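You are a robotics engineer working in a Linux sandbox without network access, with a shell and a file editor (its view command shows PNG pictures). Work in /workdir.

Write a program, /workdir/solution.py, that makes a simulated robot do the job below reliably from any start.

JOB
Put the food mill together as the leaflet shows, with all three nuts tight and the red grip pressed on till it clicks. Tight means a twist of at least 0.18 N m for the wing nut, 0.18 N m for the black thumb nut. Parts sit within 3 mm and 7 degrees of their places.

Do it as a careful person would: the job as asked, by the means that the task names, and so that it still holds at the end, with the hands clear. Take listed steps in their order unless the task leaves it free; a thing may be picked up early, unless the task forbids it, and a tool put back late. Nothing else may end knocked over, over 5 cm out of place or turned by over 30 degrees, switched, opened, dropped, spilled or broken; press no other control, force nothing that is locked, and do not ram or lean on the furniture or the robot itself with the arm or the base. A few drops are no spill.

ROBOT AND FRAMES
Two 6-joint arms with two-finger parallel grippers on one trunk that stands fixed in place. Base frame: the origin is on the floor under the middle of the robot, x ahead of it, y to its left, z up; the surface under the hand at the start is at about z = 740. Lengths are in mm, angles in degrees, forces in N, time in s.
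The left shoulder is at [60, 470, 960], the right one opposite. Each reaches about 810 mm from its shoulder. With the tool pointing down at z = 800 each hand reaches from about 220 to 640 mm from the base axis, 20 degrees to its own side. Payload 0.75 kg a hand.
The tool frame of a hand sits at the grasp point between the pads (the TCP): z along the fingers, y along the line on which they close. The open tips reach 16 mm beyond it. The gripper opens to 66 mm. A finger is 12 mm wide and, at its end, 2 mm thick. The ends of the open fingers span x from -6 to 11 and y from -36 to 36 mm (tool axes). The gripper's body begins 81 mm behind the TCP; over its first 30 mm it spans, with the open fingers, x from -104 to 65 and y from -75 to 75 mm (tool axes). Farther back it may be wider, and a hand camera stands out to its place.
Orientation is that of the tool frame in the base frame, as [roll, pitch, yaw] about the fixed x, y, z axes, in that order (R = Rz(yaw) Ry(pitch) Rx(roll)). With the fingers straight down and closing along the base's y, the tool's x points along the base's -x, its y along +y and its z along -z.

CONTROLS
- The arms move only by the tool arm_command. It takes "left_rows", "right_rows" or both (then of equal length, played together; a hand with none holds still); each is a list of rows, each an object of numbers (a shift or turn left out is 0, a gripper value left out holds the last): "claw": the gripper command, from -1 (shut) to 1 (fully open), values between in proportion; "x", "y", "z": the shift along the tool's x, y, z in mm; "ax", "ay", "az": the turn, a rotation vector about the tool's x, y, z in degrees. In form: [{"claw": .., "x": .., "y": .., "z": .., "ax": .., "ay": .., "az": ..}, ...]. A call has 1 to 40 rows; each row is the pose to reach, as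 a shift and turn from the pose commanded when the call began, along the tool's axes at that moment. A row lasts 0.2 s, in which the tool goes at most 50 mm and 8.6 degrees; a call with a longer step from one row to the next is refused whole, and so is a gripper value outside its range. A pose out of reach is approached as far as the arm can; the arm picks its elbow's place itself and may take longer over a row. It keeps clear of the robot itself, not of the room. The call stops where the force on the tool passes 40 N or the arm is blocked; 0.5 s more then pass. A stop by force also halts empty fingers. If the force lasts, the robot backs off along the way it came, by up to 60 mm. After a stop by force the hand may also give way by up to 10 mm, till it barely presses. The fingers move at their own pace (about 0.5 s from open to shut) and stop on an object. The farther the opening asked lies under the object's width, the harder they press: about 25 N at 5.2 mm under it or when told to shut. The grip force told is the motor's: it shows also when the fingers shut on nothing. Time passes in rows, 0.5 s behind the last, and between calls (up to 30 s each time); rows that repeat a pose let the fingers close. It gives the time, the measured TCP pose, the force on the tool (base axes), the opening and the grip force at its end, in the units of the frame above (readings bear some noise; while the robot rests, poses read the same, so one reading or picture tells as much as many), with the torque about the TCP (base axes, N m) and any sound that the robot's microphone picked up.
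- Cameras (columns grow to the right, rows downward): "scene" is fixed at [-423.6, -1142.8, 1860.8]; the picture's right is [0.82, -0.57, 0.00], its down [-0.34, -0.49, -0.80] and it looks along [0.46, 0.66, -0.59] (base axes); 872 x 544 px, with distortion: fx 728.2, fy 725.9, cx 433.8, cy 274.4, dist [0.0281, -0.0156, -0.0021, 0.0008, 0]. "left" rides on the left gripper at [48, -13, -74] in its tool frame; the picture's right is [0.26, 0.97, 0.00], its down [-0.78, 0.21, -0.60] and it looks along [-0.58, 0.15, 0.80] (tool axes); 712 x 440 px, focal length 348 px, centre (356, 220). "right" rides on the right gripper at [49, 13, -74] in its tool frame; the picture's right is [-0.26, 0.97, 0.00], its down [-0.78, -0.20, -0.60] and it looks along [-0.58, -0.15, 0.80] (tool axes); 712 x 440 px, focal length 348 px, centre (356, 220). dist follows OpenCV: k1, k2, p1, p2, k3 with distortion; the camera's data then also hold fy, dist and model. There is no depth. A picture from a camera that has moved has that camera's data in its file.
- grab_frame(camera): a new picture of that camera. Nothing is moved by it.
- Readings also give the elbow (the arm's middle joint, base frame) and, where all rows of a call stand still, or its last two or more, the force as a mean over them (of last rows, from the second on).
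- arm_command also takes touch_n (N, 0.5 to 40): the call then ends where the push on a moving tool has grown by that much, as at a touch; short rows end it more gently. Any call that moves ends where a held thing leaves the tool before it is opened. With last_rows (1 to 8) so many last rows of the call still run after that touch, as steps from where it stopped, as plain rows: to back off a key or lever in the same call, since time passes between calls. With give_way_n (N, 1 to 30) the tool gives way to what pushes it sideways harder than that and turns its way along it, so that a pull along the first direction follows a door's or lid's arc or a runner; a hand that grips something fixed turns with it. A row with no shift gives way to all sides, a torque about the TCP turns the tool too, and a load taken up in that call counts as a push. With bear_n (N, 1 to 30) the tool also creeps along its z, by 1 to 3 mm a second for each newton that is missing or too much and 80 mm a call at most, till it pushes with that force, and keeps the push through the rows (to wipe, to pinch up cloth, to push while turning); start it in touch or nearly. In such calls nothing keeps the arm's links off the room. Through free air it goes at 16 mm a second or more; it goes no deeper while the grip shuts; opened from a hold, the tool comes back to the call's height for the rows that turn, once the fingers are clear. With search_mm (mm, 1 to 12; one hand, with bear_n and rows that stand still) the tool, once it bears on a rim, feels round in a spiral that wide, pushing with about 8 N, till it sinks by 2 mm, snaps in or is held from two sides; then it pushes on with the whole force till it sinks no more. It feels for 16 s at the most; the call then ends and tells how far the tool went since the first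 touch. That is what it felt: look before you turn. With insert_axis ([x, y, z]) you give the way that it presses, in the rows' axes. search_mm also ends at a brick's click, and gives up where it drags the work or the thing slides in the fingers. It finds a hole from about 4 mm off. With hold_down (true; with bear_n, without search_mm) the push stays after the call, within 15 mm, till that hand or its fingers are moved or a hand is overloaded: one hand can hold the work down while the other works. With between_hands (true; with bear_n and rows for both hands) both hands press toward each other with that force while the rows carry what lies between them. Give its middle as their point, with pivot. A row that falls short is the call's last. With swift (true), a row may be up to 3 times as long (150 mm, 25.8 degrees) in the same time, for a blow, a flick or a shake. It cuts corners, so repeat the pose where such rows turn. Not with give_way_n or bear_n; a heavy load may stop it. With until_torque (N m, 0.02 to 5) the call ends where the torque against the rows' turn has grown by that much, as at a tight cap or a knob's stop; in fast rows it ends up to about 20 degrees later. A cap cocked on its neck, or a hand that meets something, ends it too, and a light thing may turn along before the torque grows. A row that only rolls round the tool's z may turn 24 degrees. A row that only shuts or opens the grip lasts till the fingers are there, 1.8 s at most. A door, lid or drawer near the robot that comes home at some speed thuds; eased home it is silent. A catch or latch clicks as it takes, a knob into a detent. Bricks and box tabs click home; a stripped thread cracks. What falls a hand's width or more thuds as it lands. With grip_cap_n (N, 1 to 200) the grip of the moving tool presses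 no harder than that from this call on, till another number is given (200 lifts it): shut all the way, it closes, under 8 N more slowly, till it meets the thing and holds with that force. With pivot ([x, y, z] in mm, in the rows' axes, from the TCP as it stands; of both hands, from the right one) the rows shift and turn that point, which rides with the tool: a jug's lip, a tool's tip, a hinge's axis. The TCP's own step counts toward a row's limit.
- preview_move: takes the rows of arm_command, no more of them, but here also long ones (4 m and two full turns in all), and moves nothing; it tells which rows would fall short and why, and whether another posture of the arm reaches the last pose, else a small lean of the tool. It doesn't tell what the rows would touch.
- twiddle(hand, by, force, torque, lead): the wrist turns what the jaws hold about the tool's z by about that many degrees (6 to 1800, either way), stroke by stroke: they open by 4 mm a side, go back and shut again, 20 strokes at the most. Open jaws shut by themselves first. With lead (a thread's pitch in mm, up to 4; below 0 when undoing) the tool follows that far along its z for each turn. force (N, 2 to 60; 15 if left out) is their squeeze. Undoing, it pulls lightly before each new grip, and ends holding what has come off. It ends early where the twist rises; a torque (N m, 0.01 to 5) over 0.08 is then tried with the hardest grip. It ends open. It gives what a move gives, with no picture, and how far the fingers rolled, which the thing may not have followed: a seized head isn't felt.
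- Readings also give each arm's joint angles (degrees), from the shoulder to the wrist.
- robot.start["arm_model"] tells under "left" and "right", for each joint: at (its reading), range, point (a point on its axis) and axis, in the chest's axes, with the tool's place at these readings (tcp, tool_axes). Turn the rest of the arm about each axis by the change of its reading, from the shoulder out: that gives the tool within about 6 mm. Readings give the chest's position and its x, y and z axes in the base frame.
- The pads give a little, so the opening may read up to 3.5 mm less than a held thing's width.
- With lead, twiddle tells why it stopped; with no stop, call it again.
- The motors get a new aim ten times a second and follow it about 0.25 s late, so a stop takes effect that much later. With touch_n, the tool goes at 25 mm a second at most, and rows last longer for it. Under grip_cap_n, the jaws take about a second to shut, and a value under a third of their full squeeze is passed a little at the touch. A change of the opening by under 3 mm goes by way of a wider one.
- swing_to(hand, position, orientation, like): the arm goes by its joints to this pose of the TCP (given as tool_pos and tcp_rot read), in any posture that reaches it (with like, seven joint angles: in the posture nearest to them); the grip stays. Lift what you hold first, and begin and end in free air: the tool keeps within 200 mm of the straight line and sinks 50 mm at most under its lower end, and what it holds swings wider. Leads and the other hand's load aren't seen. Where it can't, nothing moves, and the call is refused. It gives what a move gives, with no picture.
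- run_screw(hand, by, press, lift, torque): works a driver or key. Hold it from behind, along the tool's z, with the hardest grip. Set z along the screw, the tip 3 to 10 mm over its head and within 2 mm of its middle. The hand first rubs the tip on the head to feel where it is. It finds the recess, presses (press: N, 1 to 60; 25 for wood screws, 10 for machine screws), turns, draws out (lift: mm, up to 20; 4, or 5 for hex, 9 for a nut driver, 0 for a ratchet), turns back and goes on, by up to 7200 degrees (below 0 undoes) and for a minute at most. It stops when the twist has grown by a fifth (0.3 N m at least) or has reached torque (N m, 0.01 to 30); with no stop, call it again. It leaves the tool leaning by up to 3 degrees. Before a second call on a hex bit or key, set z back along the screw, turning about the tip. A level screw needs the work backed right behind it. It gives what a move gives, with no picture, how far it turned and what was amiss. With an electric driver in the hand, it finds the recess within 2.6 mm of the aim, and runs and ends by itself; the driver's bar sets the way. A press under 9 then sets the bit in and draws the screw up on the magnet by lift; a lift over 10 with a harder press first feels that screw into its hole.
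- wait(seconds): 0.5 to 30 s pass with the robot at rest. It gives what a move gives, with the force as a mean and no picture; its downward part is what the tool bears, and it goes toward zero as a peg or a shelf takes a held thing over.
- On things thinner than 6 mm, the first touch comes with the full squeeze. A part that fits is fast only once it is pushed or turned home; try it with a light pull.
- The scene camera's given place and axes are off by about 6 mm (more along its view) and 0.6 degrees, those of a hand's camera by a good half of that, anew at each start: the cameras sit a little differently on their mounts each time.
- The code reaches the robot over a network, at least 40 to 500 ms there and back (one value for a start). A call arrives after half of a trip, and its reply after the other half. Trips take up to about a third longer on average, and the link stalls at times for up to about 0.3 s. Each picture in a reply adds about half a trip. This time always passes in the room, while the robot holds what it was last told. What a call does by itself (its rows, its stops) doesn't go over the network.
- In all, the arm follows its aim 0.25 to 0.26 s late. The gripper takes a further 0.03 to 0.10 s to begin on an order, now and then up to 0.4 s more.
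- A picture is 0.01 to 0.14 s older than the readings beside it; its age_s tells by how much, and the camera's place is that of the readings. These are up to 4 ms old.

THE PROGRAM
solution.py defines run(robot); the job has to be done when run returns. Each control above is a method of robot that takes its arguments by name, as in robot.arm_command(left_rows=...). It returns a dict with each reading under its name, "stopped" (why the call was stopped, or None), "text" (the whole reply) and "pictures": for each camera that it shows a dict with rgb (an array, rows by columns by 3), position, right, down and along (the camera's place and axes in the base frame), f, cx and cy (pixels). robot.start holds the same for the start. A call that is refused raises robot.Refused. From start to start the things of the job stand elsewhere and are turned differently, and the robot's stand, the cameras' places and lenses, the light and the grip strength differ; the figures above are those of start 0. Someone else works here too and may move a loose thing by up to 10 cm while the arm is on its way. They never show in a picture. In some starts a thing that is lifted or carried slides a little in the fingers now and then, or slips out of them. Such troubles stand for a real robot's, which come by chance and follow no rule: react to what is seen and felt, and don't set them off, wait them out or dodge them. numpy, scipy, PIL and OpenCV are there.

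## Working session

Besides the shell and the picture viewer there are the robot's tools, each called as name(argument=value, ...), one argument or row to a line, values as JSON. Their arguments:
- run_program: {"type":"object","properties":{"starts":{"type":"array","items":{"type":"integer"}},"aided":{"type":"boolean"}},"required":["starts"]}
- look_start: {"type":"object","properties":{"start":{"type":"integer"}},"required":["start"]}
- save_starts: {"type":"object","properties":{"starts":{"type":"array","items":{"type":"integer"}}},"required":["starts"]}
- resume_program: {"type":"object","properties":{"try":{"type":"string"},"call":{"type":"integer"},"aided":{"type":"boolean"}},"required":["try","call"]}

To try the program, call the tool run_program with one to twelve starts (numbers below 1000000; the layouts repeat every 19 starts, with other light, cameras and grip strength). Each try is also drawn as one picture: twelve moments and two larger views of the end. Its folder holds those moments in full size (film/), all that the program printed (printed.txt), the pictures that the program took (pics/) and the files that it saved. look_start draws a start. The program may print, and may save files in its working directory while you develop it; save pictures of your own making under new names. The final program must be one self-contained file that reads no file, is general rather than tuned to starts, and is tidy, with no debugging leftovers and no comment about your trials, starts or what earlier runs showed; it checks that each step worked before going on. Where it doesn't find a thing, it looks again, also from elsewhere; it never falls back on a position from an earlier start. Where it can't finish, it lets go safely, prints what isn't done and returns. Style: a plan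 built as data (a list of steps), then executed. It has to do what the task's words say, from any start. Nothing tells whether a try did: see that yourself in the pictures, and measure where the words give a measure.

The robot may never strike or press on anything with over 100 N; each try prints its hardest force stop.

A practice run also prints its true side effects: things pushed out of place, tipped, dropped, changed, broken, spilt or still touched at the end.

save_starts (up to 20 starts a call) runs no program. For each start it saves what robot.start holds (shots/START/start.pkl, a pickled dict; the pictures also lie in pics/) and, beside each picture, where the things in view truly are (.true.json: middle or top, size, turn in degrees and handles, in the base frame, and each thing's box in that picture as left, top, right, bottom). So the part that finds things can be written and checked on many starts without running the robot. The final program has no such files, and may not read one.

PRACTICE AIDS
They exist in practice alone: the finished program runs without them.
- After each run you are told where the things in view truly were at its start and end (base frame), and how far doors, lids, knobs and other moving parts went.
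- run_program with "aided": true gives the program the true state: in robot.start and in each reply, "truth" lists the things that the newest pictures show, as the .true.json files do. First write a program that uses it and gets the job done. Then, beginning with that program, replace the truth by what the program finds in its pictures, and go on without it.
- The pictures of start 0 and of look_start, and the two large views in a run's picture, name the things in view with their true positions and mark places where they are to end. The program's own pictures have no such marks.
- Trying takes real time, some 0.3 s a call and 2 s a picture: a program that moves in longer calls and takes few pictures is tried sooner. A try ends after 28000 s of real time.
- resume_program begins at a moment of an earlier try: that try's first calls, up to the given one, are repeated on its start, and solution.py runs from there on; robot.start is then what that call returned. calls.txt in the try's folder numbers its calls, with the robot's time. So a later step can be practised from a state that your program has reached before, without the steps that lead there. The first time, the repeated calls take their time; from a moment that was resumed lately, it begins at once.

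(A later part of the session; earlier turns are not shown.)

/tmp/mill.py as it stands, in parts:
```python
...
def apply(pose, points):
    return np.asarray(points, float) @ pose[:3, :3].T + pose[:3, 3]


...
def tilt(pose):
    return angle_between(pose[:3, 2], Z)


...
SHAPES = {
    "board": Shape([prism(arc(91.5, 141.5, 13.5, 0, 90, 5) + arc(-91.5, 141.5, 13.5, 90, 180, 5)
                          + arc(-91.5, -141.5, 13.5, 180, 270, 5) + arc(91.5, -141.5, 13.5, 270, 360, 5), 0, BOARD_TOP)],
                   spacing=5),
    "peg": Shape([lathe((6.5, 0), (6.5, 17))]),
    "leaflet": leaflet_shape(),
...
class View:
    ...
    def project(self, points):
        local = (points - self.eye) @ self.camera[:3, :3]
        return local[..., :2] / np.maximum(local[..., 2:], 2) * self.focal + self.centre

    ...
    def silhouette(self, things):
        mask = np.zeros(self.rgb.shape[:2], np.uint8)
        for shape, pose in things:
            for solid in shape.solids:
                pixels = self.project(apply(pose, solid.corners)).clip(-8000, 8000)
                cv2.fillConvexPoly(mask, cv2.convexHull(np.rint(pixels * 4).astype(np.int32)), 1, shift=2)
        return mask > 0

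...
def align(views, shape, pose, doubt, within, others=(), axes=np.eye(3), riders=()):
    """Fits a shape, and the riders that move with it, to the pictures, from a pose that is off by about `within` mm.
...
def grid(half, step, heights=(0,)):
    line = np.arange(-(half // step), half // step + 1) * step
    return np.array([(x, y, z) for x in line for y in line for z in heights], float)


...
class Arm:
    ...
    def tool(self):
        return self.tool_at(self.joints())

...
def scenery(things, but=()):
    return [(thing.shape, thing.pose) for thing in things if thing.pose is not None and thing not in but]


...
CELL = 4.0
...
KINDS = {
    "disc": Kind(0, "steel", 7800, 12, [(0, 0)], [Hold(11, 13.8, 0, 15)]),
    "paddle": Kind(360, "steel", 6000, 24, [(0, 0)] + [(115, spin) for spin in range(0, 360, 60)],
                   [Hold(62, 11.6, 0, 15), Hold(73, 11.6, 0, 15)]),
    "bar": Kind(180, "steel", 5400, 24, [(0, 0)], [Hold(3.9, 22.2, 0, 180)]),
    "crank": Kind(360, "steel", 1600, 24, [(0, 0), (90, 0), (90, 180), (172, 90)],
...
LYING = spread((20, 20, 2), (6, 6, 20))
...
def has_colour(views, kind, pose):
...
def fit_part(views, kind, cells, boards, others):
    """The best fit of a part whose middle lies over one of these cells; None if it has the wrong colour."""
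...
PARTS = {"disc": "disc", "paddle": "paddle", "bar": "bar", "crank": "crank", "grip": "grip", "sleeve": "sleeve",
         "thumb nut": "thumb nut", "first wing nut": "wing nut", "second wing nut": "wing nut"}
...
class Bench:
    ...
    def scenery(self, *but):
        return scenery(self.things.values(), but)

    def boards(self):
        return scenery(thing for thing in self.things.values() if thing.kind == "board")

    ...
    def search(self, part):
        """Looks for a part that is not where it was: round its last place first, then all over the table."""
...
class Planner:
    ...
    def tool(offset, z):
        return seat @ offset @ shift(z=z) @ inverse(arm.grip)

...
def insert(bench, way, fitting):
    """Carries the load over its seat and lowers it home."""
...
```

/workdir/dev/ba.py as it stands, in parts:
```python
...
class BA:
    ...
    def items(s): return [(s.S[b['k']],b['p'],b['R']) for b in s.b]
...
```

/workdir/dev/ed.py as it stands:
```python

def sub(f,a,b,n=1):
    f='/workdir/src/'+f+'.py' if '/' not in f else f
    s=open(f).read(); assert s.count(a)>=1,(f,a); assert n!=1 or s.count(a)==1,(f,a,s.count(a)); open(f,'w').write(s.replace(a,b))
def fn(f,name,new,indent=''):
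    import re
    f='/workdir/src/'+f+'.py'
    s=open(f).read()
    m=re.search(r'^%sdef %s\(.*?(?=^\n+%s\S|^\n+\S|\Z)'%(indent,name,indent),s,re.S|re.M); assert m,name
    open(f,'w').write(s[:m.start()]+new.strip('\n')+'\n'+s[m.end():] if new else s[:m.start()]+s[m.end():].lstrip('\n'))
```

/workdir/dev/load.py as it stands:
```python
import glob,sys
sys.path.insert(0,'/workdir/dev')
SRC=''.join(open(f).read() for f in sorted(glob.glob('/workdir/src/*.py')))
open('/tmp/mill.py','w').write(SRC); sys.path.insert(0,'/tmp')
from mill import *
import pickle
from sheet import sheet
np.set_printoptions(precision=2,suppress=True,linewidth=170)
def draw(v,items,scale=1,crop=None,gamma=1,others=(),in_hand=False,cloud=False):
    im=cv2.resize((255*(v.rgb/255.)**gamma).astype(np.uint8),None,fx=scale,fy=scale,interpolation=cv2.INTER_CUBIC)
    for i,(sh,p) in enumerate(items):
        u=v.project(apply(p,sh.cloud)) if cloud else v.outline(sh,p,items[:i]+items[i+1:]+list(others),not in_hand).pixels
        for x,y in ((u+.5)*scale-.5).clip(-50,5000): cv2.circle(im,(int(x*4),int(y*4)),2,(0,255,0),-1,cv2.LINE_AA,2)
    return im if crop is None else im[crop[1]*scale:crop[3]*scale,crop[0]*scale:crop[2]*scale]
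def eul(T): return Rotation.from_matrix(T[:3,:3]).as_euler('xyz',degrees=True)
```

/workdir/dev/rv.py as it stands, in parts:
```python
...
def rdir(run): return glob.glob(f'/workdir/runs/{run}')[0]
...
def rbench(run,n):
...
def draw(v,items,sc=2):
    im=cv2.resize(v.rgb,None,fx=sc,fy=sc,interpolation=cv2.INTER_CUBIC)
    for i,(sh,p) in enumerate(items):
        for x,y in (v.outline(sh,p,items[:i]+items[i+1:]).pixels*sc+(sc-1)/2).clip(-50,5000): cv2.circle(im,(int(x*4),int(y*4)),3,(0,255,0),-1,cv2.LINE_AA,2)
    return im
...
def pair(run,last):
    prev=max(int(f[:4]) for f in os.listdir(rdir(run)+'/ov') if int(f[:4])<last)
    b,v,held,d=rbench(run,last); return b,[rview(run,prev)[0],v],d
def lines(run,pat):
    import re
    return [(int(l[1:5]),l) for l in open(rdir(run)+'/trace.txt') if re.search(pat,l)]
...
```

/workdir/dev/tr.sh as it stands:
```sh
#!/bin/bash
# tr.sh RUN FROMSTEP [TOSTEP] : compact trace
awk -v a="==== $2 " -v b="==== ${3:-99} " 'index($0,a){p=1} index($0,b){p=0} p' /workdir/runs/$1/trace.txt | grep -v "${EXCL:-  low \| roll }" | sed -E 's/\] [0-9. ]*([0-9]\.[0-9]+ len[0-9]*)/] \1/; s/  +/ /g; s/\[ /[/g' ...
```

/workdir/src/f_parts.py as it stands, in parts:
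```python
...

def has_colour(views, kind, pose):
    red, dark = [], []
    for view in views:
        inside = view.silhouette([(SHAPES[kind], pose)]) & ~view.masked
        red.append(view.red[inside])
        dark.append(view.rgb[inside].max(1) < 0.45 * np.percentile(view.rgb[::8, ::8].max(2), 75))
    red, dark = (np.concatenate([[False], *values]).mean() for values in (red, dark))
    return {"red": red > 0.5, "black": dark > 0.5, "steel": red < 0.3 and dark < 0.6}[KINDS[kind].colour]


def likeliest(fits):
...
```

View /tmp/a.png

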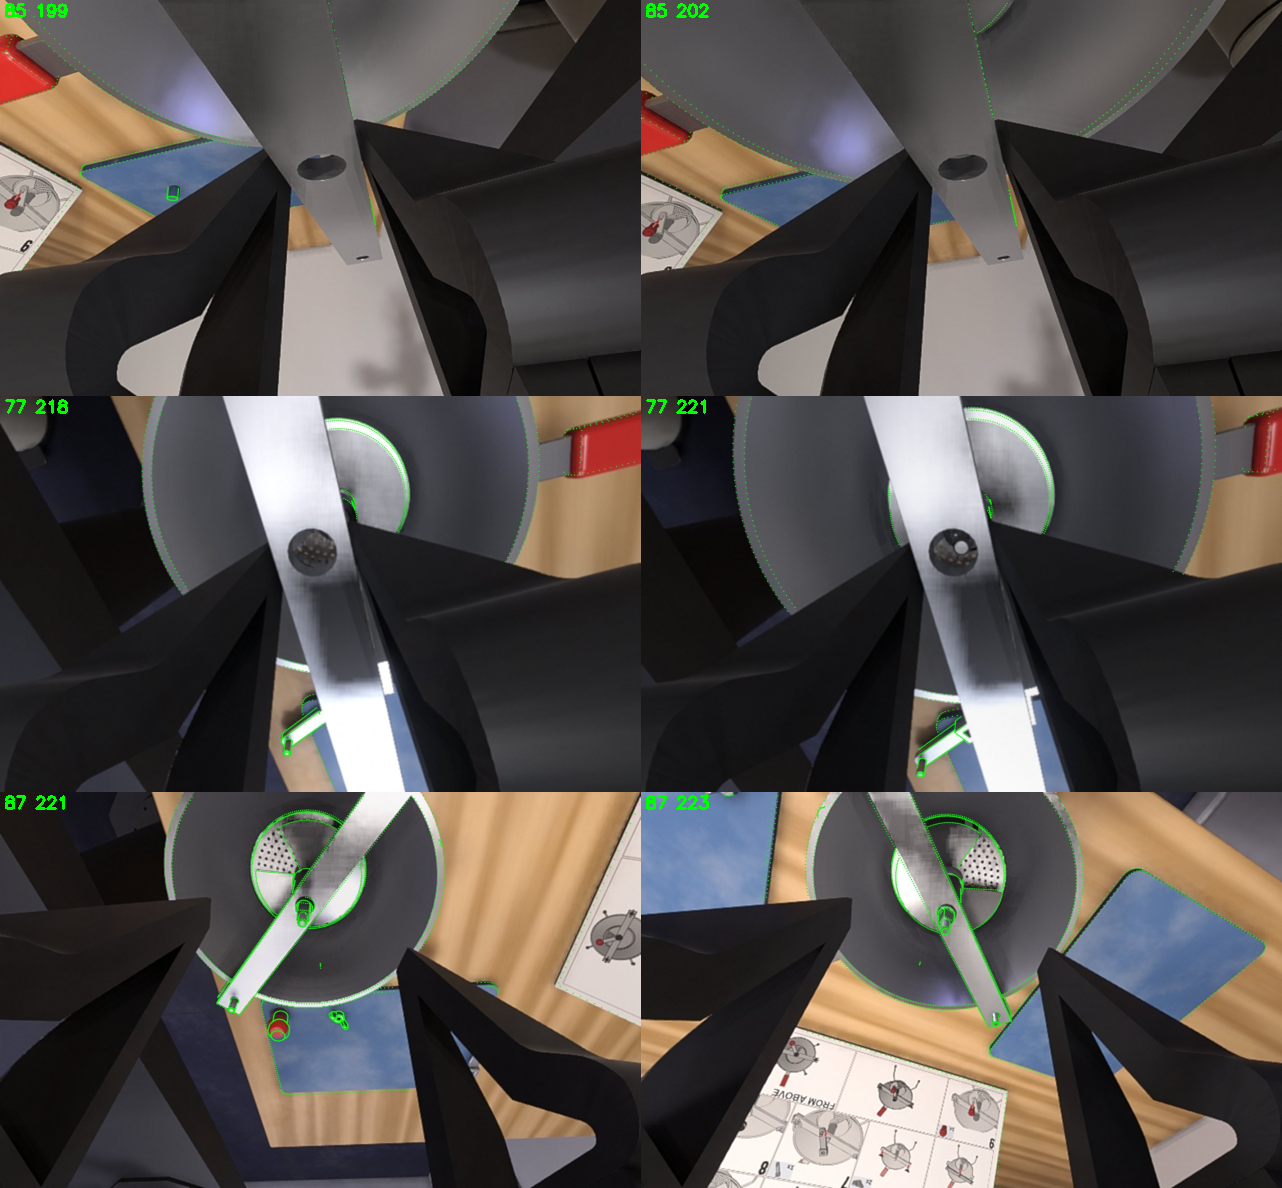

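```bash
cd /workdir; EXCL=XXX dev/tr.sh 032_start86 9 | head -42 | cut -c1-150; echo; dev/tr.sh 032_start89 0 | tail -n +5 | cut -c1-250 | head -20
```

```text
[405 863s] ==== 9 set the crank on the square (cpu 82)
[411 878s] locate crank [350.6 -211.3 750.1] t19 [-1.1 -0.1 2.1 2.2 -3.9 0.1] 0.49 len1634 | true-off [3.8 -10.8 -2.1] tilt 18 z [739.0, 776.0]
[411 878s] take crank right cost 2.4 hold 12.5 tilt 5->21 open 36/36 to [401.6 34. 863.7] t0
[416 892s] settle [-0.3 0.8 1.1]
[419 895s] grip o18.9 [0.9 -0. -0.1 -0.1 -1.4 1.5] 0.56 len1233
[423 904s] grip o18.8 [-0.2 -0. 0.4 0.4 0.1 -0.1] 0.51 len1224
[423 904s] track True [1.2 -0.7 1.4 0.3 0.2 -0.2] 0.43 len1559
[423 904s] on mill paddle [-0.2 -0.4 -0. -0. 0. -2.6] 0.50 len489
[426 908s] grip o18.7 [0.1 -0.1 0. 0. 0.3 0.1] 0.52 len1237
[426 908s] track True [0.4 0.6 0.5 -0. 0.1 0.2] 0.70 len1777
[426 908s] on mill paddle [-0.3 -0.2 0. -0. 0. -0.5] 0.52 len446
[427 910s] settle [-0.6 -0.4 -0.1]
[428 911s] low [-0.4 0.2 0.1 0.1 -0. -0.1] z 145.7 F [0.7 0.3 2.3]
[429 913s] low [-0.1 0.3 -0.2 0.1 -0.1 -0. ] z 136.5 F [0.5 1.9 3.1]
[430 914s] low [0.3 1. -0.7 0.1 -0.1 0.2] z 127.0 F [3.1 3.9 2.6]
[431 915s] low [0.5 1.2 0.9 0.2 -0. -0.1] z 124.1 F [1.9 3.3 4. ]
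[431 915s] lower -> -1.6 F [1.9 3.3 4. ]
[431 915s] let go crank [403.9 33.9 864.1] t0
[440 934s] mill True [-1.4 -0.1 -1.7 -0.1 0.3 -0. ] 0.49 len4498
[440 934s] on mill paddle [0.3 0.5 -0. 0. -0. 0.8] 0.44 len869
[440 934s] inspect crank [0.9 0.3 0.1 4. -2.5 -179.8] 0.30 len1362 | true-off [-0.9 -6.8 -1.4] tilt 3 z [860.0, 889.0]
[440 934s] ==== 10 screw on the thumb nut (cpu 90)
[446 948s] locate thumb nut [492.7 -447. 741.2] t0 [-1.8 0.3 1.9 -2.1 5.4 3.2] 0.53 len609 | true-off [-4.3 -10. 1.7] tilt 0 z [740.0, 757.0]
[446 948s] take thumb nut right cost 0.9 hold 7.5 tilt 21->21 open 42/42 to [402.1 33.6 883.1] t0
[455 961s] settle [0.7 -1.8 2.6]
[458 965s] grip o24.1 [-2.4 -0.1 1. -1. -6. 0.3] 0.67 len302
[462 973s] grip o24.1 [0. -0. 0.1 -0.1 -0. 0. ] 0.69 len299
[462 973s] track True [1.1 0.6 1. 0.1 -0.2 0. ] 0.62 len1747
[462 973s] on mill crank [-1.4 0.7 0. -0. 0. -1.1] 0.27 len1082
[463 975s] force right [13.5, 18.9, 2.3]
[465 976s] grip o24.1 [0. 0. -0. -0. -0. 0.] 0.65 len299
[465 976s] track True [0.4 -0.6 0.1 0. -0.1 0. ] 0.71 len1899
[465 976s] on mill crank [-0.2 0.1 0. -0. 0. -0.5] 0.26 len1074
[467 979s] settle [-0.4 0.2 -0.5]
[468 982s] low [0.4 0.6 1.2 0.2 -0.1 -0. ] z 146.5 F [1.8 3. 5.2]
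[469 983s] low [1.6 2.1 4.8 0.6 -0.4 -0.1] z 146.6 F [3.3 4.5 9.4]
[469 983s] lower -> 2.3 F [3.3 4.5 9.4]
[469 983s] let go thumb nut [402.9 36.2 886.6] t1
[478 1002s] mill True [-1.8 0.2 -0.1 -0.1 0.3 -0.2] 0.67 len4326
[478 1002s] on mill crank [0.1 -0.1 -0. 0. -0. 3. ] 0.41 len1016
[478 1002s] inspect thumb nut False 0.14 0.24 len477 
[478 1002s] TROUBLE Trouble('the thumb nut does not sit in its place') <put_on:2082 <screw_on:2182 <carry_out:2220

[59 115s] mill True [-0.1 -0.1 0.3 0. 0. 0. ] 0.73 len11023
[59 115s] calibrate [0.81, 0.91, 0.76]
[59 115s] found [('disc', ([285.0, 228.0], 13)), ('paddle', ([374.0, 409.0], 12)), ('bar', ([541.0, -436.0], 1)), ('crank', ([290.0, -28.0], 1)), ('grip', ([274.0, -129.0], 1)
[59 115s] ==== 1 stand the hopper within reach (cpu 23)
[67 146s] locate crank [289.6 -26.4 740.5] t0 [-0.1 1.6 0.6 0.6 -0.8 0.3] 0.71 len1741 | true-off [4.9 3.1 0.7] tilt 0 z [740.0, 764.0]
[67 146s] take crank right cost 2.9 hold 12.5 tilt 14->14 open 36/36 to [491.7 -279. 748.9] t0
[72 159s] TROUBLE Trouble('the crank has moved') <take:1796 <w:2295 <relay:1833 <stand_hopper:2029 <carry_out:2220
[82 183s] SEARCH crank
[86 191s] found [('disc', ([285.0, 228.0], 13)), ('paddle', ([374.0, 409.0], 12)), ('bar', ([541.0, -436.0], 1)), ('crank', None), ('grip', ([274.0, -129.0], 1)), ('sleeve', (
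[111 241s] mill True [-1. 0.4 0.6 0.1 0.2 0.1] 0.72 len7127
[111 241s] found [('disc', ([286.0, 228.0], 13)), ('paddle', ([374.0, 410.0], 11)), ('bar', ([539.0, -432.0], 2)), ('crank', ([347.0, -3.0], 1)), ('grip', ([274.0, -132.0], 3)
[116 254s] locate crank [345.2 -0.3 741.4] t0 [55.6 26.1 0.9 -0.2 0.2 4.2] 0.59 len1316 | true-off [4.3 2.4 1.5] tilt 0 z [740.0, 764.0]
[116 254s] TROUBLE Trouble('no hand can take the crank as it lies') <plan_parking:1737 <stand_hopper:2026 <carry_out:2220
[121 265s] locate crank [345.5 -0. 740.6] t0 [0.3 0.2 -0.8 -0.1 0. 0. ] 0.67 len1448 | true-off [4.6 2.6 0.7] tilt 0 z [740.0, 764.0]
[121 265s] TROUBLE Trouble('no hand can take the crank as it lies') <plan_parking:1737 <stand_hopper:2026 <carry_out:2220
[126 276s] locate crank [346.2 -0.6 740.7] t0 [0.7 -0.5 0.1 0.2 0.1 0. ] 0.70 len1176 | true-off [5.2 2.1 0.9] tilt 0 z [740.0, 764.0]
[126 276s] TROUBLE Trouble('no hand can take the crank as it lies') <plan_parking:1737 <stand_hopper:2026 <carry_out:2220
[126 276s] ==== 12 take the hands away (cpu 39)
```

```bash
cd /workdir; for d in runs/03[12]_start*; do r=${d#runs/}; echo "$r: $(EXCL=XXX dev/tr.sh $r 10 11 | grep ' low \|lower\|inspect' | head -6 | sed -E 's/.* low (\[[^]]*\]) z ([0-9.]+) F.* ([-0-9.]+) ?\]/\2\/\3/; s/.*lower -> ([-0-9.]+).*/=>\1/; s/.*inspect thumb nut (\[[^]]*\]).*z (.*)/\1 \2/' | tr '\n' ' ' | cut -c1-170)"; done | grep "=>"; python - <<'E'
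import sys; sys.path.insert(0,'dev')
from rv import *
ims=[]
for n in (458,462,465):
    b,v,held,d=rbench('032_start86',n)
    print(n,[(t['name'][:11],t['centre'],t['tilt'],t['foot_top_z']) for t in d['truth'] if 'thumb' in t['name'] or 'paddle' in t['name']], 'believed nut',apply(held[0][1],held[0][0].middle),round(tilt(held[0][1])),'shaft top',apply(b.things['paddle'].pose,(0,0,102)))
im=[cv2.imread(f'runs/032_start86/ov/{n:04d}.jpg')[100:520,400:1000] for n in (458,465,476,478)]
cv2.imwrite('/tmp/a.png',np.vstack([np.hstack(im[:2]),np.hstack(im[2:])]))
E
```

```text
031_start59: 144.9/4.3 143.2/8.6 =>-0.1 [-0. 0.1 -0.1 0.5 0.1 122.4] [884.0, 901.0] [0.1 0.4 -7.2 0. -0.2 56.6] [878.0, 895.0] 
031_start61: 146.0/5.1 146.1/8.2 =>1.7 [0.3 -1.6 3.4 -1.1 0.1 -117.9] [884.0, 901.0] [-0.1 -0.4 5.8 2.4 -1. -118. ] [878.0, 895.0] [-2.3 -1. 13.8 -2.1 2. -119.2] [878.0, 895.0] 
031_start62: 146.2/3.3 145.0/11.3 =>-0.0 [1.6 0.6 0.6 2.8 -0.8 -75.4] [884.0, 901.0] [-0.5 0.2 -4.5 -1.2 0.7 52.4] [878.0, 895.0] 
031_start63: 146.1/3.5 144.6/4.3 =>0.2 [-0.4 0.1 0.2 -1.2 0.5 -32.7] [884.0, 901.0] [-0.1 -0.1 -5.8 0.5 -1.8 175. ] [878.0, 895.0] 
031_start74: 143.5/3.8 143.5/4.2 =>-0.4 [-2.9 0.8 -3.5 0.3 -1.8 -179.6] [884.0, 901.0] [-1.5 -1.4 3.3 -1.2 1.5 179.9] [884.0, 901.0] [-2.3 -1.7 4.2 -0.1 -3.2 170.1] [878.0, 895.0] 
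031_start75: 148.4/0.3 145.8/1.6 =>0.8 [0.6 -0.4 0.3 -0.2 -0.9 59.8] [884.0, 901.0] [-0. -0. -5.2 -1.6 -0.2 17.2] [878.0, 895.0] 
032_start63: 145.5/3.3 143.6/7.1 =>-0.9 [0.1 0.2 -0.1 -1.1 -0.5 -31.4] [884.0, 901.0] [0.1 -0. -6.2 -0.1 -1.3 161.6] [878.0, 895.0] 
032_start77: 147.3/4. 144.4/4.3 =>-1.1 [0.9 -0.7 -0.1 -0.8 -1.3 -119.6] [884.0, 901.0] [-0.2 0.3 -5.9 0. -0.4 23.2] [878.0, 895.0] 
032_start84: 149.0/5.6 145.6/10.4 =>-0.3 [-0.1 0.1 0.1 0.3 1.4 -102.7] [884.0, 901.0] [0. 0. -5.8 -1.2 -0.6 117.7] [878.0, 895.0] 
032_start86: 146.5/5.2 146.6/9.4 =>2.3 [478 1002s] inspect thumb nut False 0.14 0.24 len477  [482 1010s] inspect thumb nut False 0.11 0.18 len475  [545 1130s] inspect thumb nut False 
032_start87: 148.4/7.9 148.4/12.4 148.4/9.7 145.3/-1. 145.6/4. =>1.0 
032_start88: 147.5/6.1 144.5/-0.5 =>-0.2 [0.1 0.3 0.4 0.2 -1. -0.6] [884.0, 901.0] [-0.1 0.3 -4.7 -1.1 -0.1 37.1] [878.0, 895.0] 
032_start90: 147.3/5.1 144.0/5.5 =>-2.0 [-0.2 0.2 0.1 -0.2 -0.4 -75.2] [884.0, 901.0] [-0.3 0.2 -6. 0.3 0.3 52. ] [878.0, 895.0] 
032_start91: 150.2/5.2 146.1/9.3 146.1/10.1 =>1.7 [-2.1 0.1 0.2 -0.5 -1. -77. ] [884.0, 901.0] [1.1 -0.5 -5.5 0.2 -0.1 118.7] [878.0, 895.0] 
032_start92: 145.5/3.7 144.0/8.1 =>-0.1 [0.4 0.3 0.7 2.2 0.4 -179.3] [884.0, 901.0] [0.1 0.4 -5.7 2.3 1.4 -131.3] [878.0, 895.0] 
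458 [('mill paddle', [400.0, 42.0, 838.0], 0, [787.0, 889.0]), ('black thumb', [499.0, -438.0, 764.0], 1, [755.0, 773.0])] believed nut [ 496.1  -448.19  762.79] 0 shaft top [402.99  33.27 888.94]
462 [('mill paddle', [400.0, 42.0, 838.0], 0, [787.0, 889.0]), ('black thumb', [396.0, 42.0, 934.0], 7, [924.0, 944.0])] believed nut [401.41  35.85 931.26] 1 shaft top [402.99  33.27 888.94]
465 [('mill paddle', [400.0, 42.0, 838.0], 0, [787.0, 889.0]), ('black thumb', [395.0, 41.0, 904.0], 6, [894.0, 914.0])] believed nut [400.62  34.34 901.36] 0 shaft top [403.62  33.65 889.94]
```

View /tmp/a.png

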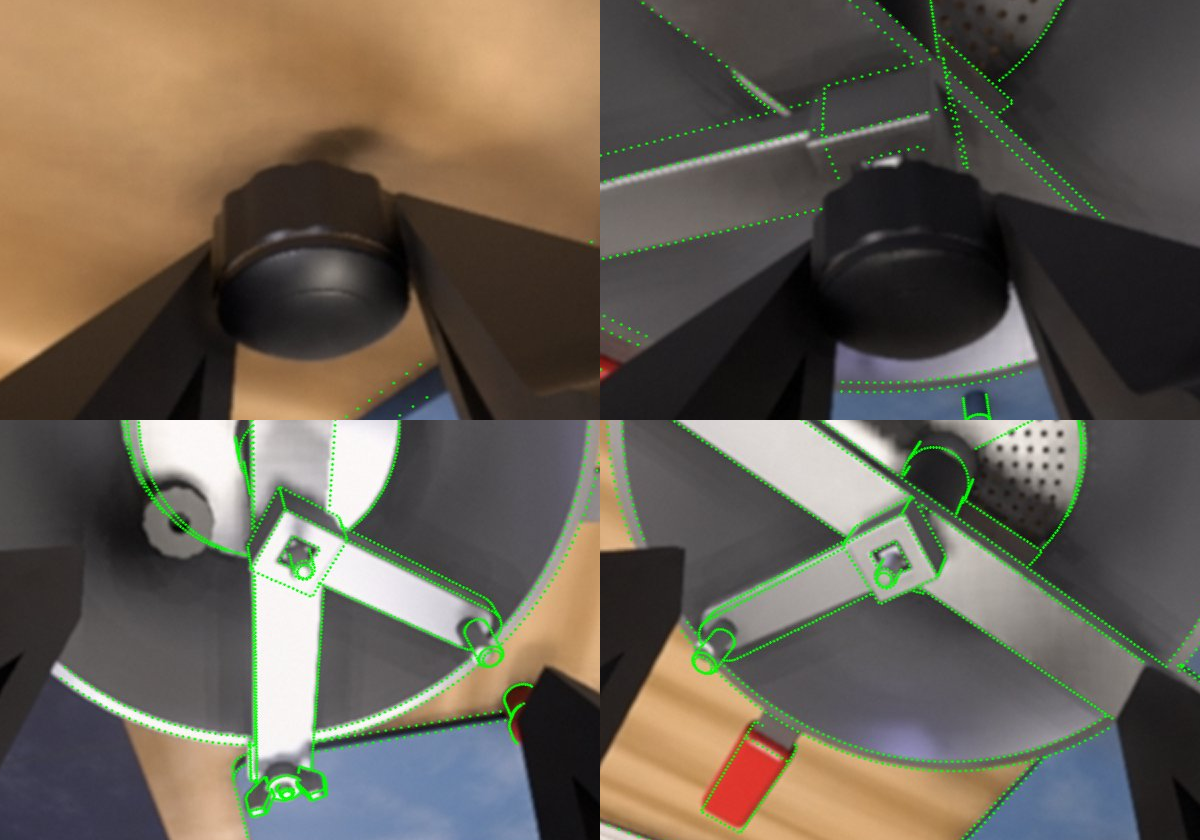

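```bash
cd /workdir; dev/tr.sh 032_start84 7 8 | head -14 | cut -c1-220; echo; EXCL="XX" dev/tr.sh 032_start87 8 9 | grep -B12 -A8 TROUBLE | cut -c1-150; echo;  EXCL="XX" dev/tr.sh 032_start90 7 8 | grep -B9 -A8 TROUBLE | cut -c1-150; echo;  EXCL="XX" dev/tr.sh 032_start77 8 9 | grep -B9 -A3 TROUBLE | cut -c1-170; grep -h FAR runs/032*/trace.txt | cut -c1-400 | head -3; grep -h "views\|parallax" runs/032*/trace.txt | sed 's/.*\]//' | sort | uniq -c
```

```text
[251 495s] ==== 7 screw on the first wing nut (cpu 62)
[257 512s] SEARCH first wing nut
[261 520s] found [('crank', ([281.0, -162.0], 10)), ('grip', ([602.0, -336.0], 3)), ('thumb nut', ([651.0, -219.0], 1)), ('first wing nut', ([509.0, -148.0], 1)), ('second win
[265 528s] SEARCH first wing nut
[269 536s] found [('crank', ([281.0, -162.0], 10)), ('grip', ([602.0, -336.0], 3)), ('thumb nut', ([651.0, -219.0], 1)), ('first wing nut', ([510.0, -147.0], 1)), ('second win
[273 544s] TROUBLE Trouble('the first wing nut is not where it seemed to be') <locate:1373 <w:2295 <choose_way:2042 <put_on:2078 <screw_on:2182 <carry_out:2220
[278 554s] mill True [0.3 -0.9 0.6 0.1 0.1 -0.3] 0.57 len4727
[278 554s] on mill paddle [0.1 -0.4 -0. -0. 0. -1.4] 0.59 len1006
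[278 554s] SEARCH first wing nut
[282 563s] found [('crank', ([281.0, -162.0], 10)), ('grip', ([602.0, -336.0], 3)), ('thumb nut', ([651.0, -219.0], 1)), ('first wing nut', ([509.0, -148.0], 0)), ('second win
[286 570s] locate first wing nut [508.2 -147.8 741. ] t1 False 0.54 0.54 0.24 0.33 0.54 0.55 0.55 len840 | true-off [1.3 -4.9 1.4] tilt 0 z [740.0, 757.0]
[286 570s] take first wing nut right cost 0.5 hold 4.5 tilt 7->7 open 30/30 to [366.5 -86.2 866.4] t0
[289 580s] settle [0.1 -0.2 -1.1]
[292 584s] grip o13.0 [-0.8 0.1 -0.2 0. -1.5 -0.1] 0.66 len422

[379 700s] roll 86 True z 140.3 o 12.8 T 0.06 F [-1.6 0.3 0.4]
[381 709s] roll 180 True z 140.3 o 12.8 T 0.12 F [4.3 -2.1 0.4]
[383 716s] roll 180 True z 140.1 o 12.8 T 0.03 F [-0.8 0.4 0. ]
[385 726s] roll 180 True z 140.5 o 12.3 T 0.07 F [2.6 0.6 0.6]
[387 735s] roll 180 True z 140.0 o 12.2 T 0.10 F [-0.6 2.4 -0.4]
[389 744s] roll 180 True z 140.3 o 12.3 T 0.03 F [-3.6 3.7 0.1]
[391 753s] roll 180 True z 140.4 o 12.3 T 0.10 F [-0.3 0.7 -0.7]
[393 761s] roll 180 True z 140.1 o 12.3 T 0.09 F [4. -1. 0.2]
[395 770s] roll 180 True z 139.9 o 12.2 T 0.00 F [-0.6 1.8 -0.3]
[397 778s] roll 180 True z 140.1 o 11.5 T 0.04 F [3.5 -0.5 -0.2]
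[399 788s] roll 180 True z 140.2 o 11.5 T 0.07 F [-1. 2.5 -0.3]
[401 797s] roll 180 True z 140.5 o 8.8 T 0.02 F [0.7 3.3 0.6]
[402 801s] TROUBLE Trouble('the fingers did not shut on the second wing nut as they should') <screw_down:2112 <tighten:2167 <screw_on:2183 <carry_out:
[409 812s] mill True [3.7 6.4 0.7 0.2 -0.3 -1.6] 0.80 len3577
[409 812s] on mill paddle [0.2 -0.4 -0. 0. 0. -0.2] 0.60 len499
[409 812s] inspect second wing nut [0.1 -0.3 -5.7 -1.1 1. 95.2] 0.52 len651 | true-off [0.8 2.9 1.7] tilt 0 z [860.0, 877.0]
[412 820s] track True [0.2 0.6 -0.8 -0.3 0.1 -0.2] 0.81 len1540
[412 820s] on mill second wing nut [0. -0.2 0. 0. 0. 0.1] 0.51 len407
[414 824s] settle [0.4 0.1 0.2]
[417 830s] roll 179 False z 140.4 o 12.3 T -0.17 F [-3.8 3.9 0.3]
[418 831s] roll 5 True z 140.3 o 12.3 T 0.19 F [1.5 -2.2 0.3]

[230 432s] ==== 7 screw on the first wing nut (cpu 58)
[236 448s] locate first wing nut [553.1 -67.9 748.3] t51 [-1.6 -1. 1.4 -2. 2.9 -1.9] 0.55 len713 | true-off [1.4 2.1 3.8] tilt 48 z [734.0, 770.0]
[236 448s] take first wing nut right cost 8.5 hold 7 tilt 33->84 open 30/30 to [372.5 -17.8 865.9] t0
[241 462s] settle [-0.7 0.9 -0.8]
[243 466s] TROUBLE Trouble('the fingers did not shut on the first wing nut as they should') <take:1803 <w:2295 <put_on:2079 <screw_on:2182 <carry_out:
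[249 479s] mill True [-1.3 -1.9 2.2 -0.1 0.3 -0.1] 0.52 len4838
[249 479s] on mill paddle [-0.1 -0.3 0. 0. 0. 0.7] 0.64 len899
[253 488s] SEARCH first wing nut
[257 494s] found [('crank', ([293.0, -82.0], 11)), ('grip', ([411.0, -107.0], 0)), ('thumb nut', ([518.0, -158.0], 2)), ('first wing nut', ([556.0, -6
[261 502s] locate first wing nut [555.5 -61.7 745.1] t23 [1.4 7.3 -3.2 28.1 -12.1 -1.8] 0.38 len777 | true-off [2. 0.9 4.2] tilt 21 z [736.0, 764.0]
[261 502s] take first wing nut right cost 3.7 hold 4.5 tilt 28->49 open 30/30 to [371.8 -19.5 868.3] t0
[269 516s] settle [-0.9 -0. -0.2]
[272 519s] grip o12.6 [-1.1 0. 3.3 -0.4 -1.1 0.1] 0.53 len261

[386 846s] ==== 8 screw on the second wing nut (cpu 84)
[390 856s] locate second wing nut [492.2 -160.5 750. ] t52 [-0.4 -2.7 3.3 -2.6 -1.6 -4.2] 0.41 len740 | true-off [-1.7 2.5 6.4] tilt 34 z [735.0, 767.0]
[390 856s] take second wing nut right cost 3.1 hold 4.5 tilt 10->42 open 30/30 to [399.3 139. 867.9] t0
[398 870s] settle [0.6 -0.1 -0.4]
[401 873s] grip o13.0 [-1.1 0.1 5.2 3. 21.9 -6.7] 0.59 len536
[406 891s] force right [10.6, 21.7, 0.6]
[407 891s] grip o13.0 [-0.2 0.1 0.1 0. -0.1 -0. ] 0.44 len536
[407 891s] track True [-0. -1. -0.4 0.1 -0.1 -0.1] 0.73 len1562
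[408 893s] TROUBLE Trouble("a pose is out of the right arm's reach") <follow:805 <travel:1287 <go:1298 <insert:1916 <put_on:2080 <screw_on:2182
[414 911s] grip o13.0 [0. -0.1 0.1 0. -0.3 -0.4] 0.57 len504
[415 913s] let go second wing nut [500.2 -126.9 740.6] t0
[424 933s] mill True [-0.8 3.3 -0.2 0.2 -0. 0.1] 0.50 len3678
      1   parallax 30
```

```bash
cd /workdir; export OMP_NUM_THREADS=1; python - <<'E'
import sys; sys.path.insert(0,'dev')
from rv import *
ims=[]
for n in (257,265,273,286):
    b,views,d=pair('032_start84',n); part=b.things['first wing nut']; others=b.scenery(part)
    anew = fit_part(views, part.kind, (part.middle + grid(8, CELL))[:, :2], b.boards(), others)
    f=align(views, part.shape, part.pose, LYING, 2.5, others)
    red,dark=[],[]
    for v in views:
        inside=v.silhouette([(part.shape,f.pose)])&~v.masked; dark.append((v.rgb[inside].max(1)<0.45*np.percentile(v.rgb[::8,::8].max(2),75)).mean().round(2))
        x,y=v.project(part.middle).astype(int); ims.append(cv2.resize(v.rgb[y-45:y+45,x-45:x+45],None,fx=3,fy=3))
    print(n,anew and round(anew.share,2),round(f.share,2),has_colour(views,part.kind,f.pose),dark)
cv2.imwrite('/tmp/a.png',np.vstack([np.hstack(ims[:4]),np.hstack(ims[4:])])[:,:,::-1])
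E
```

```text
257 None 0.55 False [np.float64(0.64), np.float64(0.56)]
265 None 0.71 False [np.float64(0.69), np.float64(0.56)]
273 None 0.74 False [np.float64(0.66), np.float64(0.58)]
286 0.54 0.55 True [np.float64(0.58), np.float64(0.6)]
```

View /tmp/a.png

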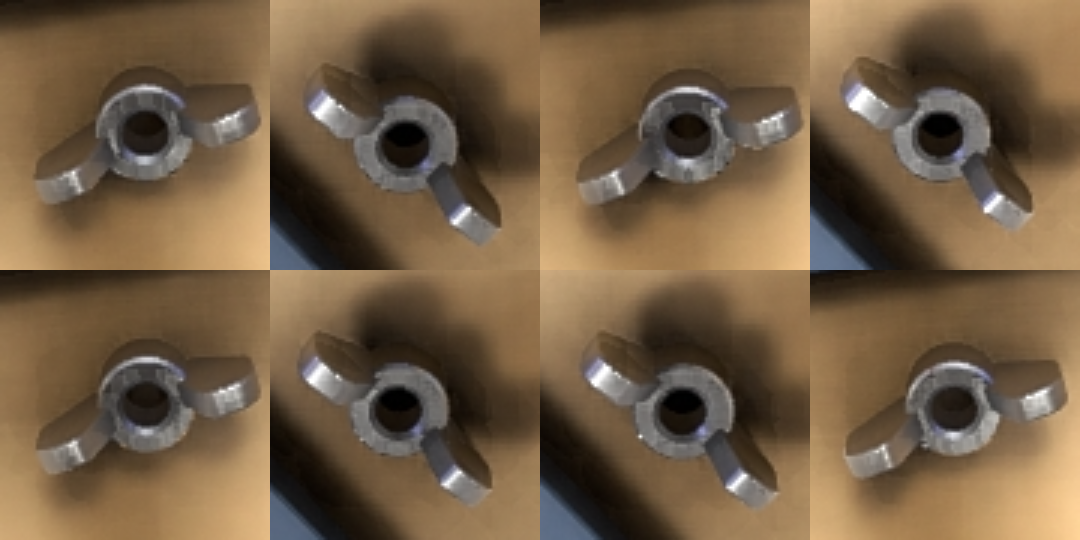

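```bash
cd /workdir; export OMP_NUM_THREADS=1; cat > dev/darkstat.py <<'E'
from rv import *
import re,collections
out=collections.defaultdict(list)
for R in sorted(glob.glob('/workdir/runs/03[12]_start*')):
    R=R.split('/')[-1]
    for n,l in lines(R,r'\] locate '):
        name=re.search(r'locate (.*?) \[',l).group(1)
        if name=='grip': continue
        try:
            b,views,d=pair(R,n); nxt=min(int(f[:4]) for f in os.listdir(rdir(R)+'/ov') if int(f[:4])>n)
            P=pickle.load(open(f'{rdir(R)}/ov/{nxt:04d}.pkl','rb'))['things'][name]
        except Exception as e: continue
        if P is None: continue
        kind=PARTS[name]; vals=[]
        for v in views:
            inside=v.silhouette([(SHAPES[kind],P)])&~v.masked; vals.append(v.rgb[inside].max(1)/np.percentile(v.rgb[::8,::8].max(2),75))
        vals=np.concatenate(vals); out[kind].append(np.percentile(vals,[40,50,75]))
for k,v in out.items():
    v=np.array(v); print(k,len(v),'min',v.min(0),'p10',np.percentile(v,10,axis=0),'p90',np.percentile(v,90,axis=0),'max',v.max(0))
E
python dev/darkstat.py
```

```text
disc 23 min [0.6  0.7  1.06] p10 [0.66 0.75 1.12] p90 [0.84 0.93 1.34] max [0.85 1.01 1.54]
paddle 22 min [0.54 0.6  0.78] p10 [0.57 0.64 0.81] p90 [0.77 0.89 1.36] max [0.82 0.93 1.44]
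sleeve 25 min [0.17 0.18 0.27] p10 [0.2  0.22 0.28] p90 [0.24 0.26 0.36] max [0.27 0.3  0.41]
bar 52 min [0.72 0.74 0.96] p10 [0.92 0.96 1.13] p90 [1.09 1.27 1.4 ] max [1.19 1.33 1.44]
wing nut 48 min [0.35 0.4  0.52] p10 [0.39 0.46 0.58] p90 [0.55 0.62 0.83] max [0.6  0.64 1.09]
crank 33 min [0.52 0.57 0.65] p10 [0.56 0.59 0.67] p90 [0.8  0.91 1.14] max [0.96 1.08 1.31]
thumb nut 17 min [0.21 0.23 0.29] p10 [0.22 0.24 0.3 ] p90 [0.3  0.33 0.44] max [0.35 0.38 0.54]
```

```bash
cd /workdir; export OMP_NUM_THREADS=1; python - <<'E'
import sys; sys.path.insert(0,'dev')
from ed import *
fn('f_parts','has_colour','''
def has_colour(views, kind, pose):
    red, light = [], []
    for view in views:
        inside = view.silhouette([(SHAPES[kind], pose)]) & ~view.masked
        red.append(view.red[inside])
        light.append(view.rgb[inside].max(1) / np.percentile(view.rgb[::8, ::8].max(2), 75))
    red, light = np.concatenate([[0], *red]).mean(), np.median(np.concatenate([[0.4], *light]))
    return {"red": red > 0.5, "black": light < 0.47, "steel": red < 0.3 and light > 0.32}[KINDS[kind].colour]
''')
from rv import *
ims=[]
for R in sorted(glob.glob('/workdir/runs/03[12]_start*')):
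    R=R.split('/')[-1]
    for n,l in lines(R,r'take thumb')[:1]:
        g=[(k,l) for k,l in lines(R,r' grip o') if k>n][0]
        b,v,held,d=rbench(R,g[0]); sh=SHAPES['thumb nut']; P=v.tool@v.arm.taken
        T=[t for t in d['truth'] if 'thumb' in t['name']]
        print(R[-2:],l[l.index('tilt'):][:12],g[1][14:].strip()[:90],T and T[0]['tilt'])
        v.rgb=np.uint8(255*(v.rgb/255.)**0.55)
        x,y=(v.project(apply(P,sh.middle))*2).astype(int); im=draw(v,[(sh,P)]); ims.append(im[max(y-150,0):max(y-150,0)+300,x-170:x+170])
ims=ims[:16]+[0*ims[0]]*(16-len(ims))
cv2.imwrite('/tmp/a.png',np.vstack([np.hstack(ims[k:k+4]) for k in range(0,16,4)])[:,:,::-1])
E
```

```text
59 tilt 21->21  grip o24.4 [-2.6 -0.1  1.4  0.7 -0.2 -0.4] 0.26 0.72 0.79 0.80 len287 1
61 tilt 12->21  grip o24.8 [-4.1 -0.2  0.8 -1.1 13.2  0.6] 0.07 0.77 0.74 0.52 len263 36
62 tilt 14->14  grip o24.5 [-0.5 -0.1  0.   0.2  0.1 -0.1] 0.76 0.76 0.76 0.78 len311 0
63 tilt 14->14  grip o25.0 [-2.2  0.1  2.2  0.3 -4.1 -0.1] 0.57 0.69 0.69 0.63 len325 0
64 tilt 36->57  grip o24.6 [-4.  -0.   1.5 -0.8  3.1  1.2] 0.42 0.65 0.75 0.75 len273 28
74 tilt 21->21  grip o24.4 [-2.  -0.1  1.7 -0.2 -1.9  0.1] 0.56 0.75 0.66 0.69 len295 1
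75 tilt 13->14  grip o24.5 [-0.8  0.1  0.1  0.9 -4.8 -0.3] 0.62 0.74 0.75 0.74 len325 1
63 tilt 14->14  grip o24.5 [-1.6  0.   1.7  0.   1.   0.1] 0.58 0.76 0.68 0.71 len320 0
77 tilt 21->21  grip o24.7 [-0.9 -0.1 -0.4 -0.3  0.2 -0.1] 0.59 0.70 0.77 0.62 len347 0
84 tilt 36->35  grip o24.4 [-0.5 -0.1 -0.3 -0.4  0.7  0.3] 0.71 0.77 0.76 0.60 len283 0
86 tilt 21->21  grip o24.1 [-2.4 -0.1  1.  -1.  -6.   0.3] 0.29 0.66 0.70 0.67 len302 1
87 tilt 35->35  grip o24.8 [-0.4 -0.1 -0.3 -0.1 -0.2  0.1] 0.64 0.71 0.68 0.70 len299 0
88 tilt 28->28  grip o24.7 [ 0.5  0.   0.4  0.1 -0.2  0. ] 0.85 0.83 0.84 0.86 len254 0
90 tilt 27->28  grip o24.2 [-0.2 -0.2 -0.3 -0.1  0.1  0.1] 0.62 0.60 0.59 0.60 len288 1
91 tilt 1->0 op grip o25.1 [ 0.   0.1 -0.1  0.2 -0.   0. ] 0.81 0.82 0.76 0.82 len325 0
92 tilt 7->7 op grip o24.4 [-0.   0.   0.6 -0.2 -0.9  0. ] 0.70 0.73 0.73 0.72 len311 0
```

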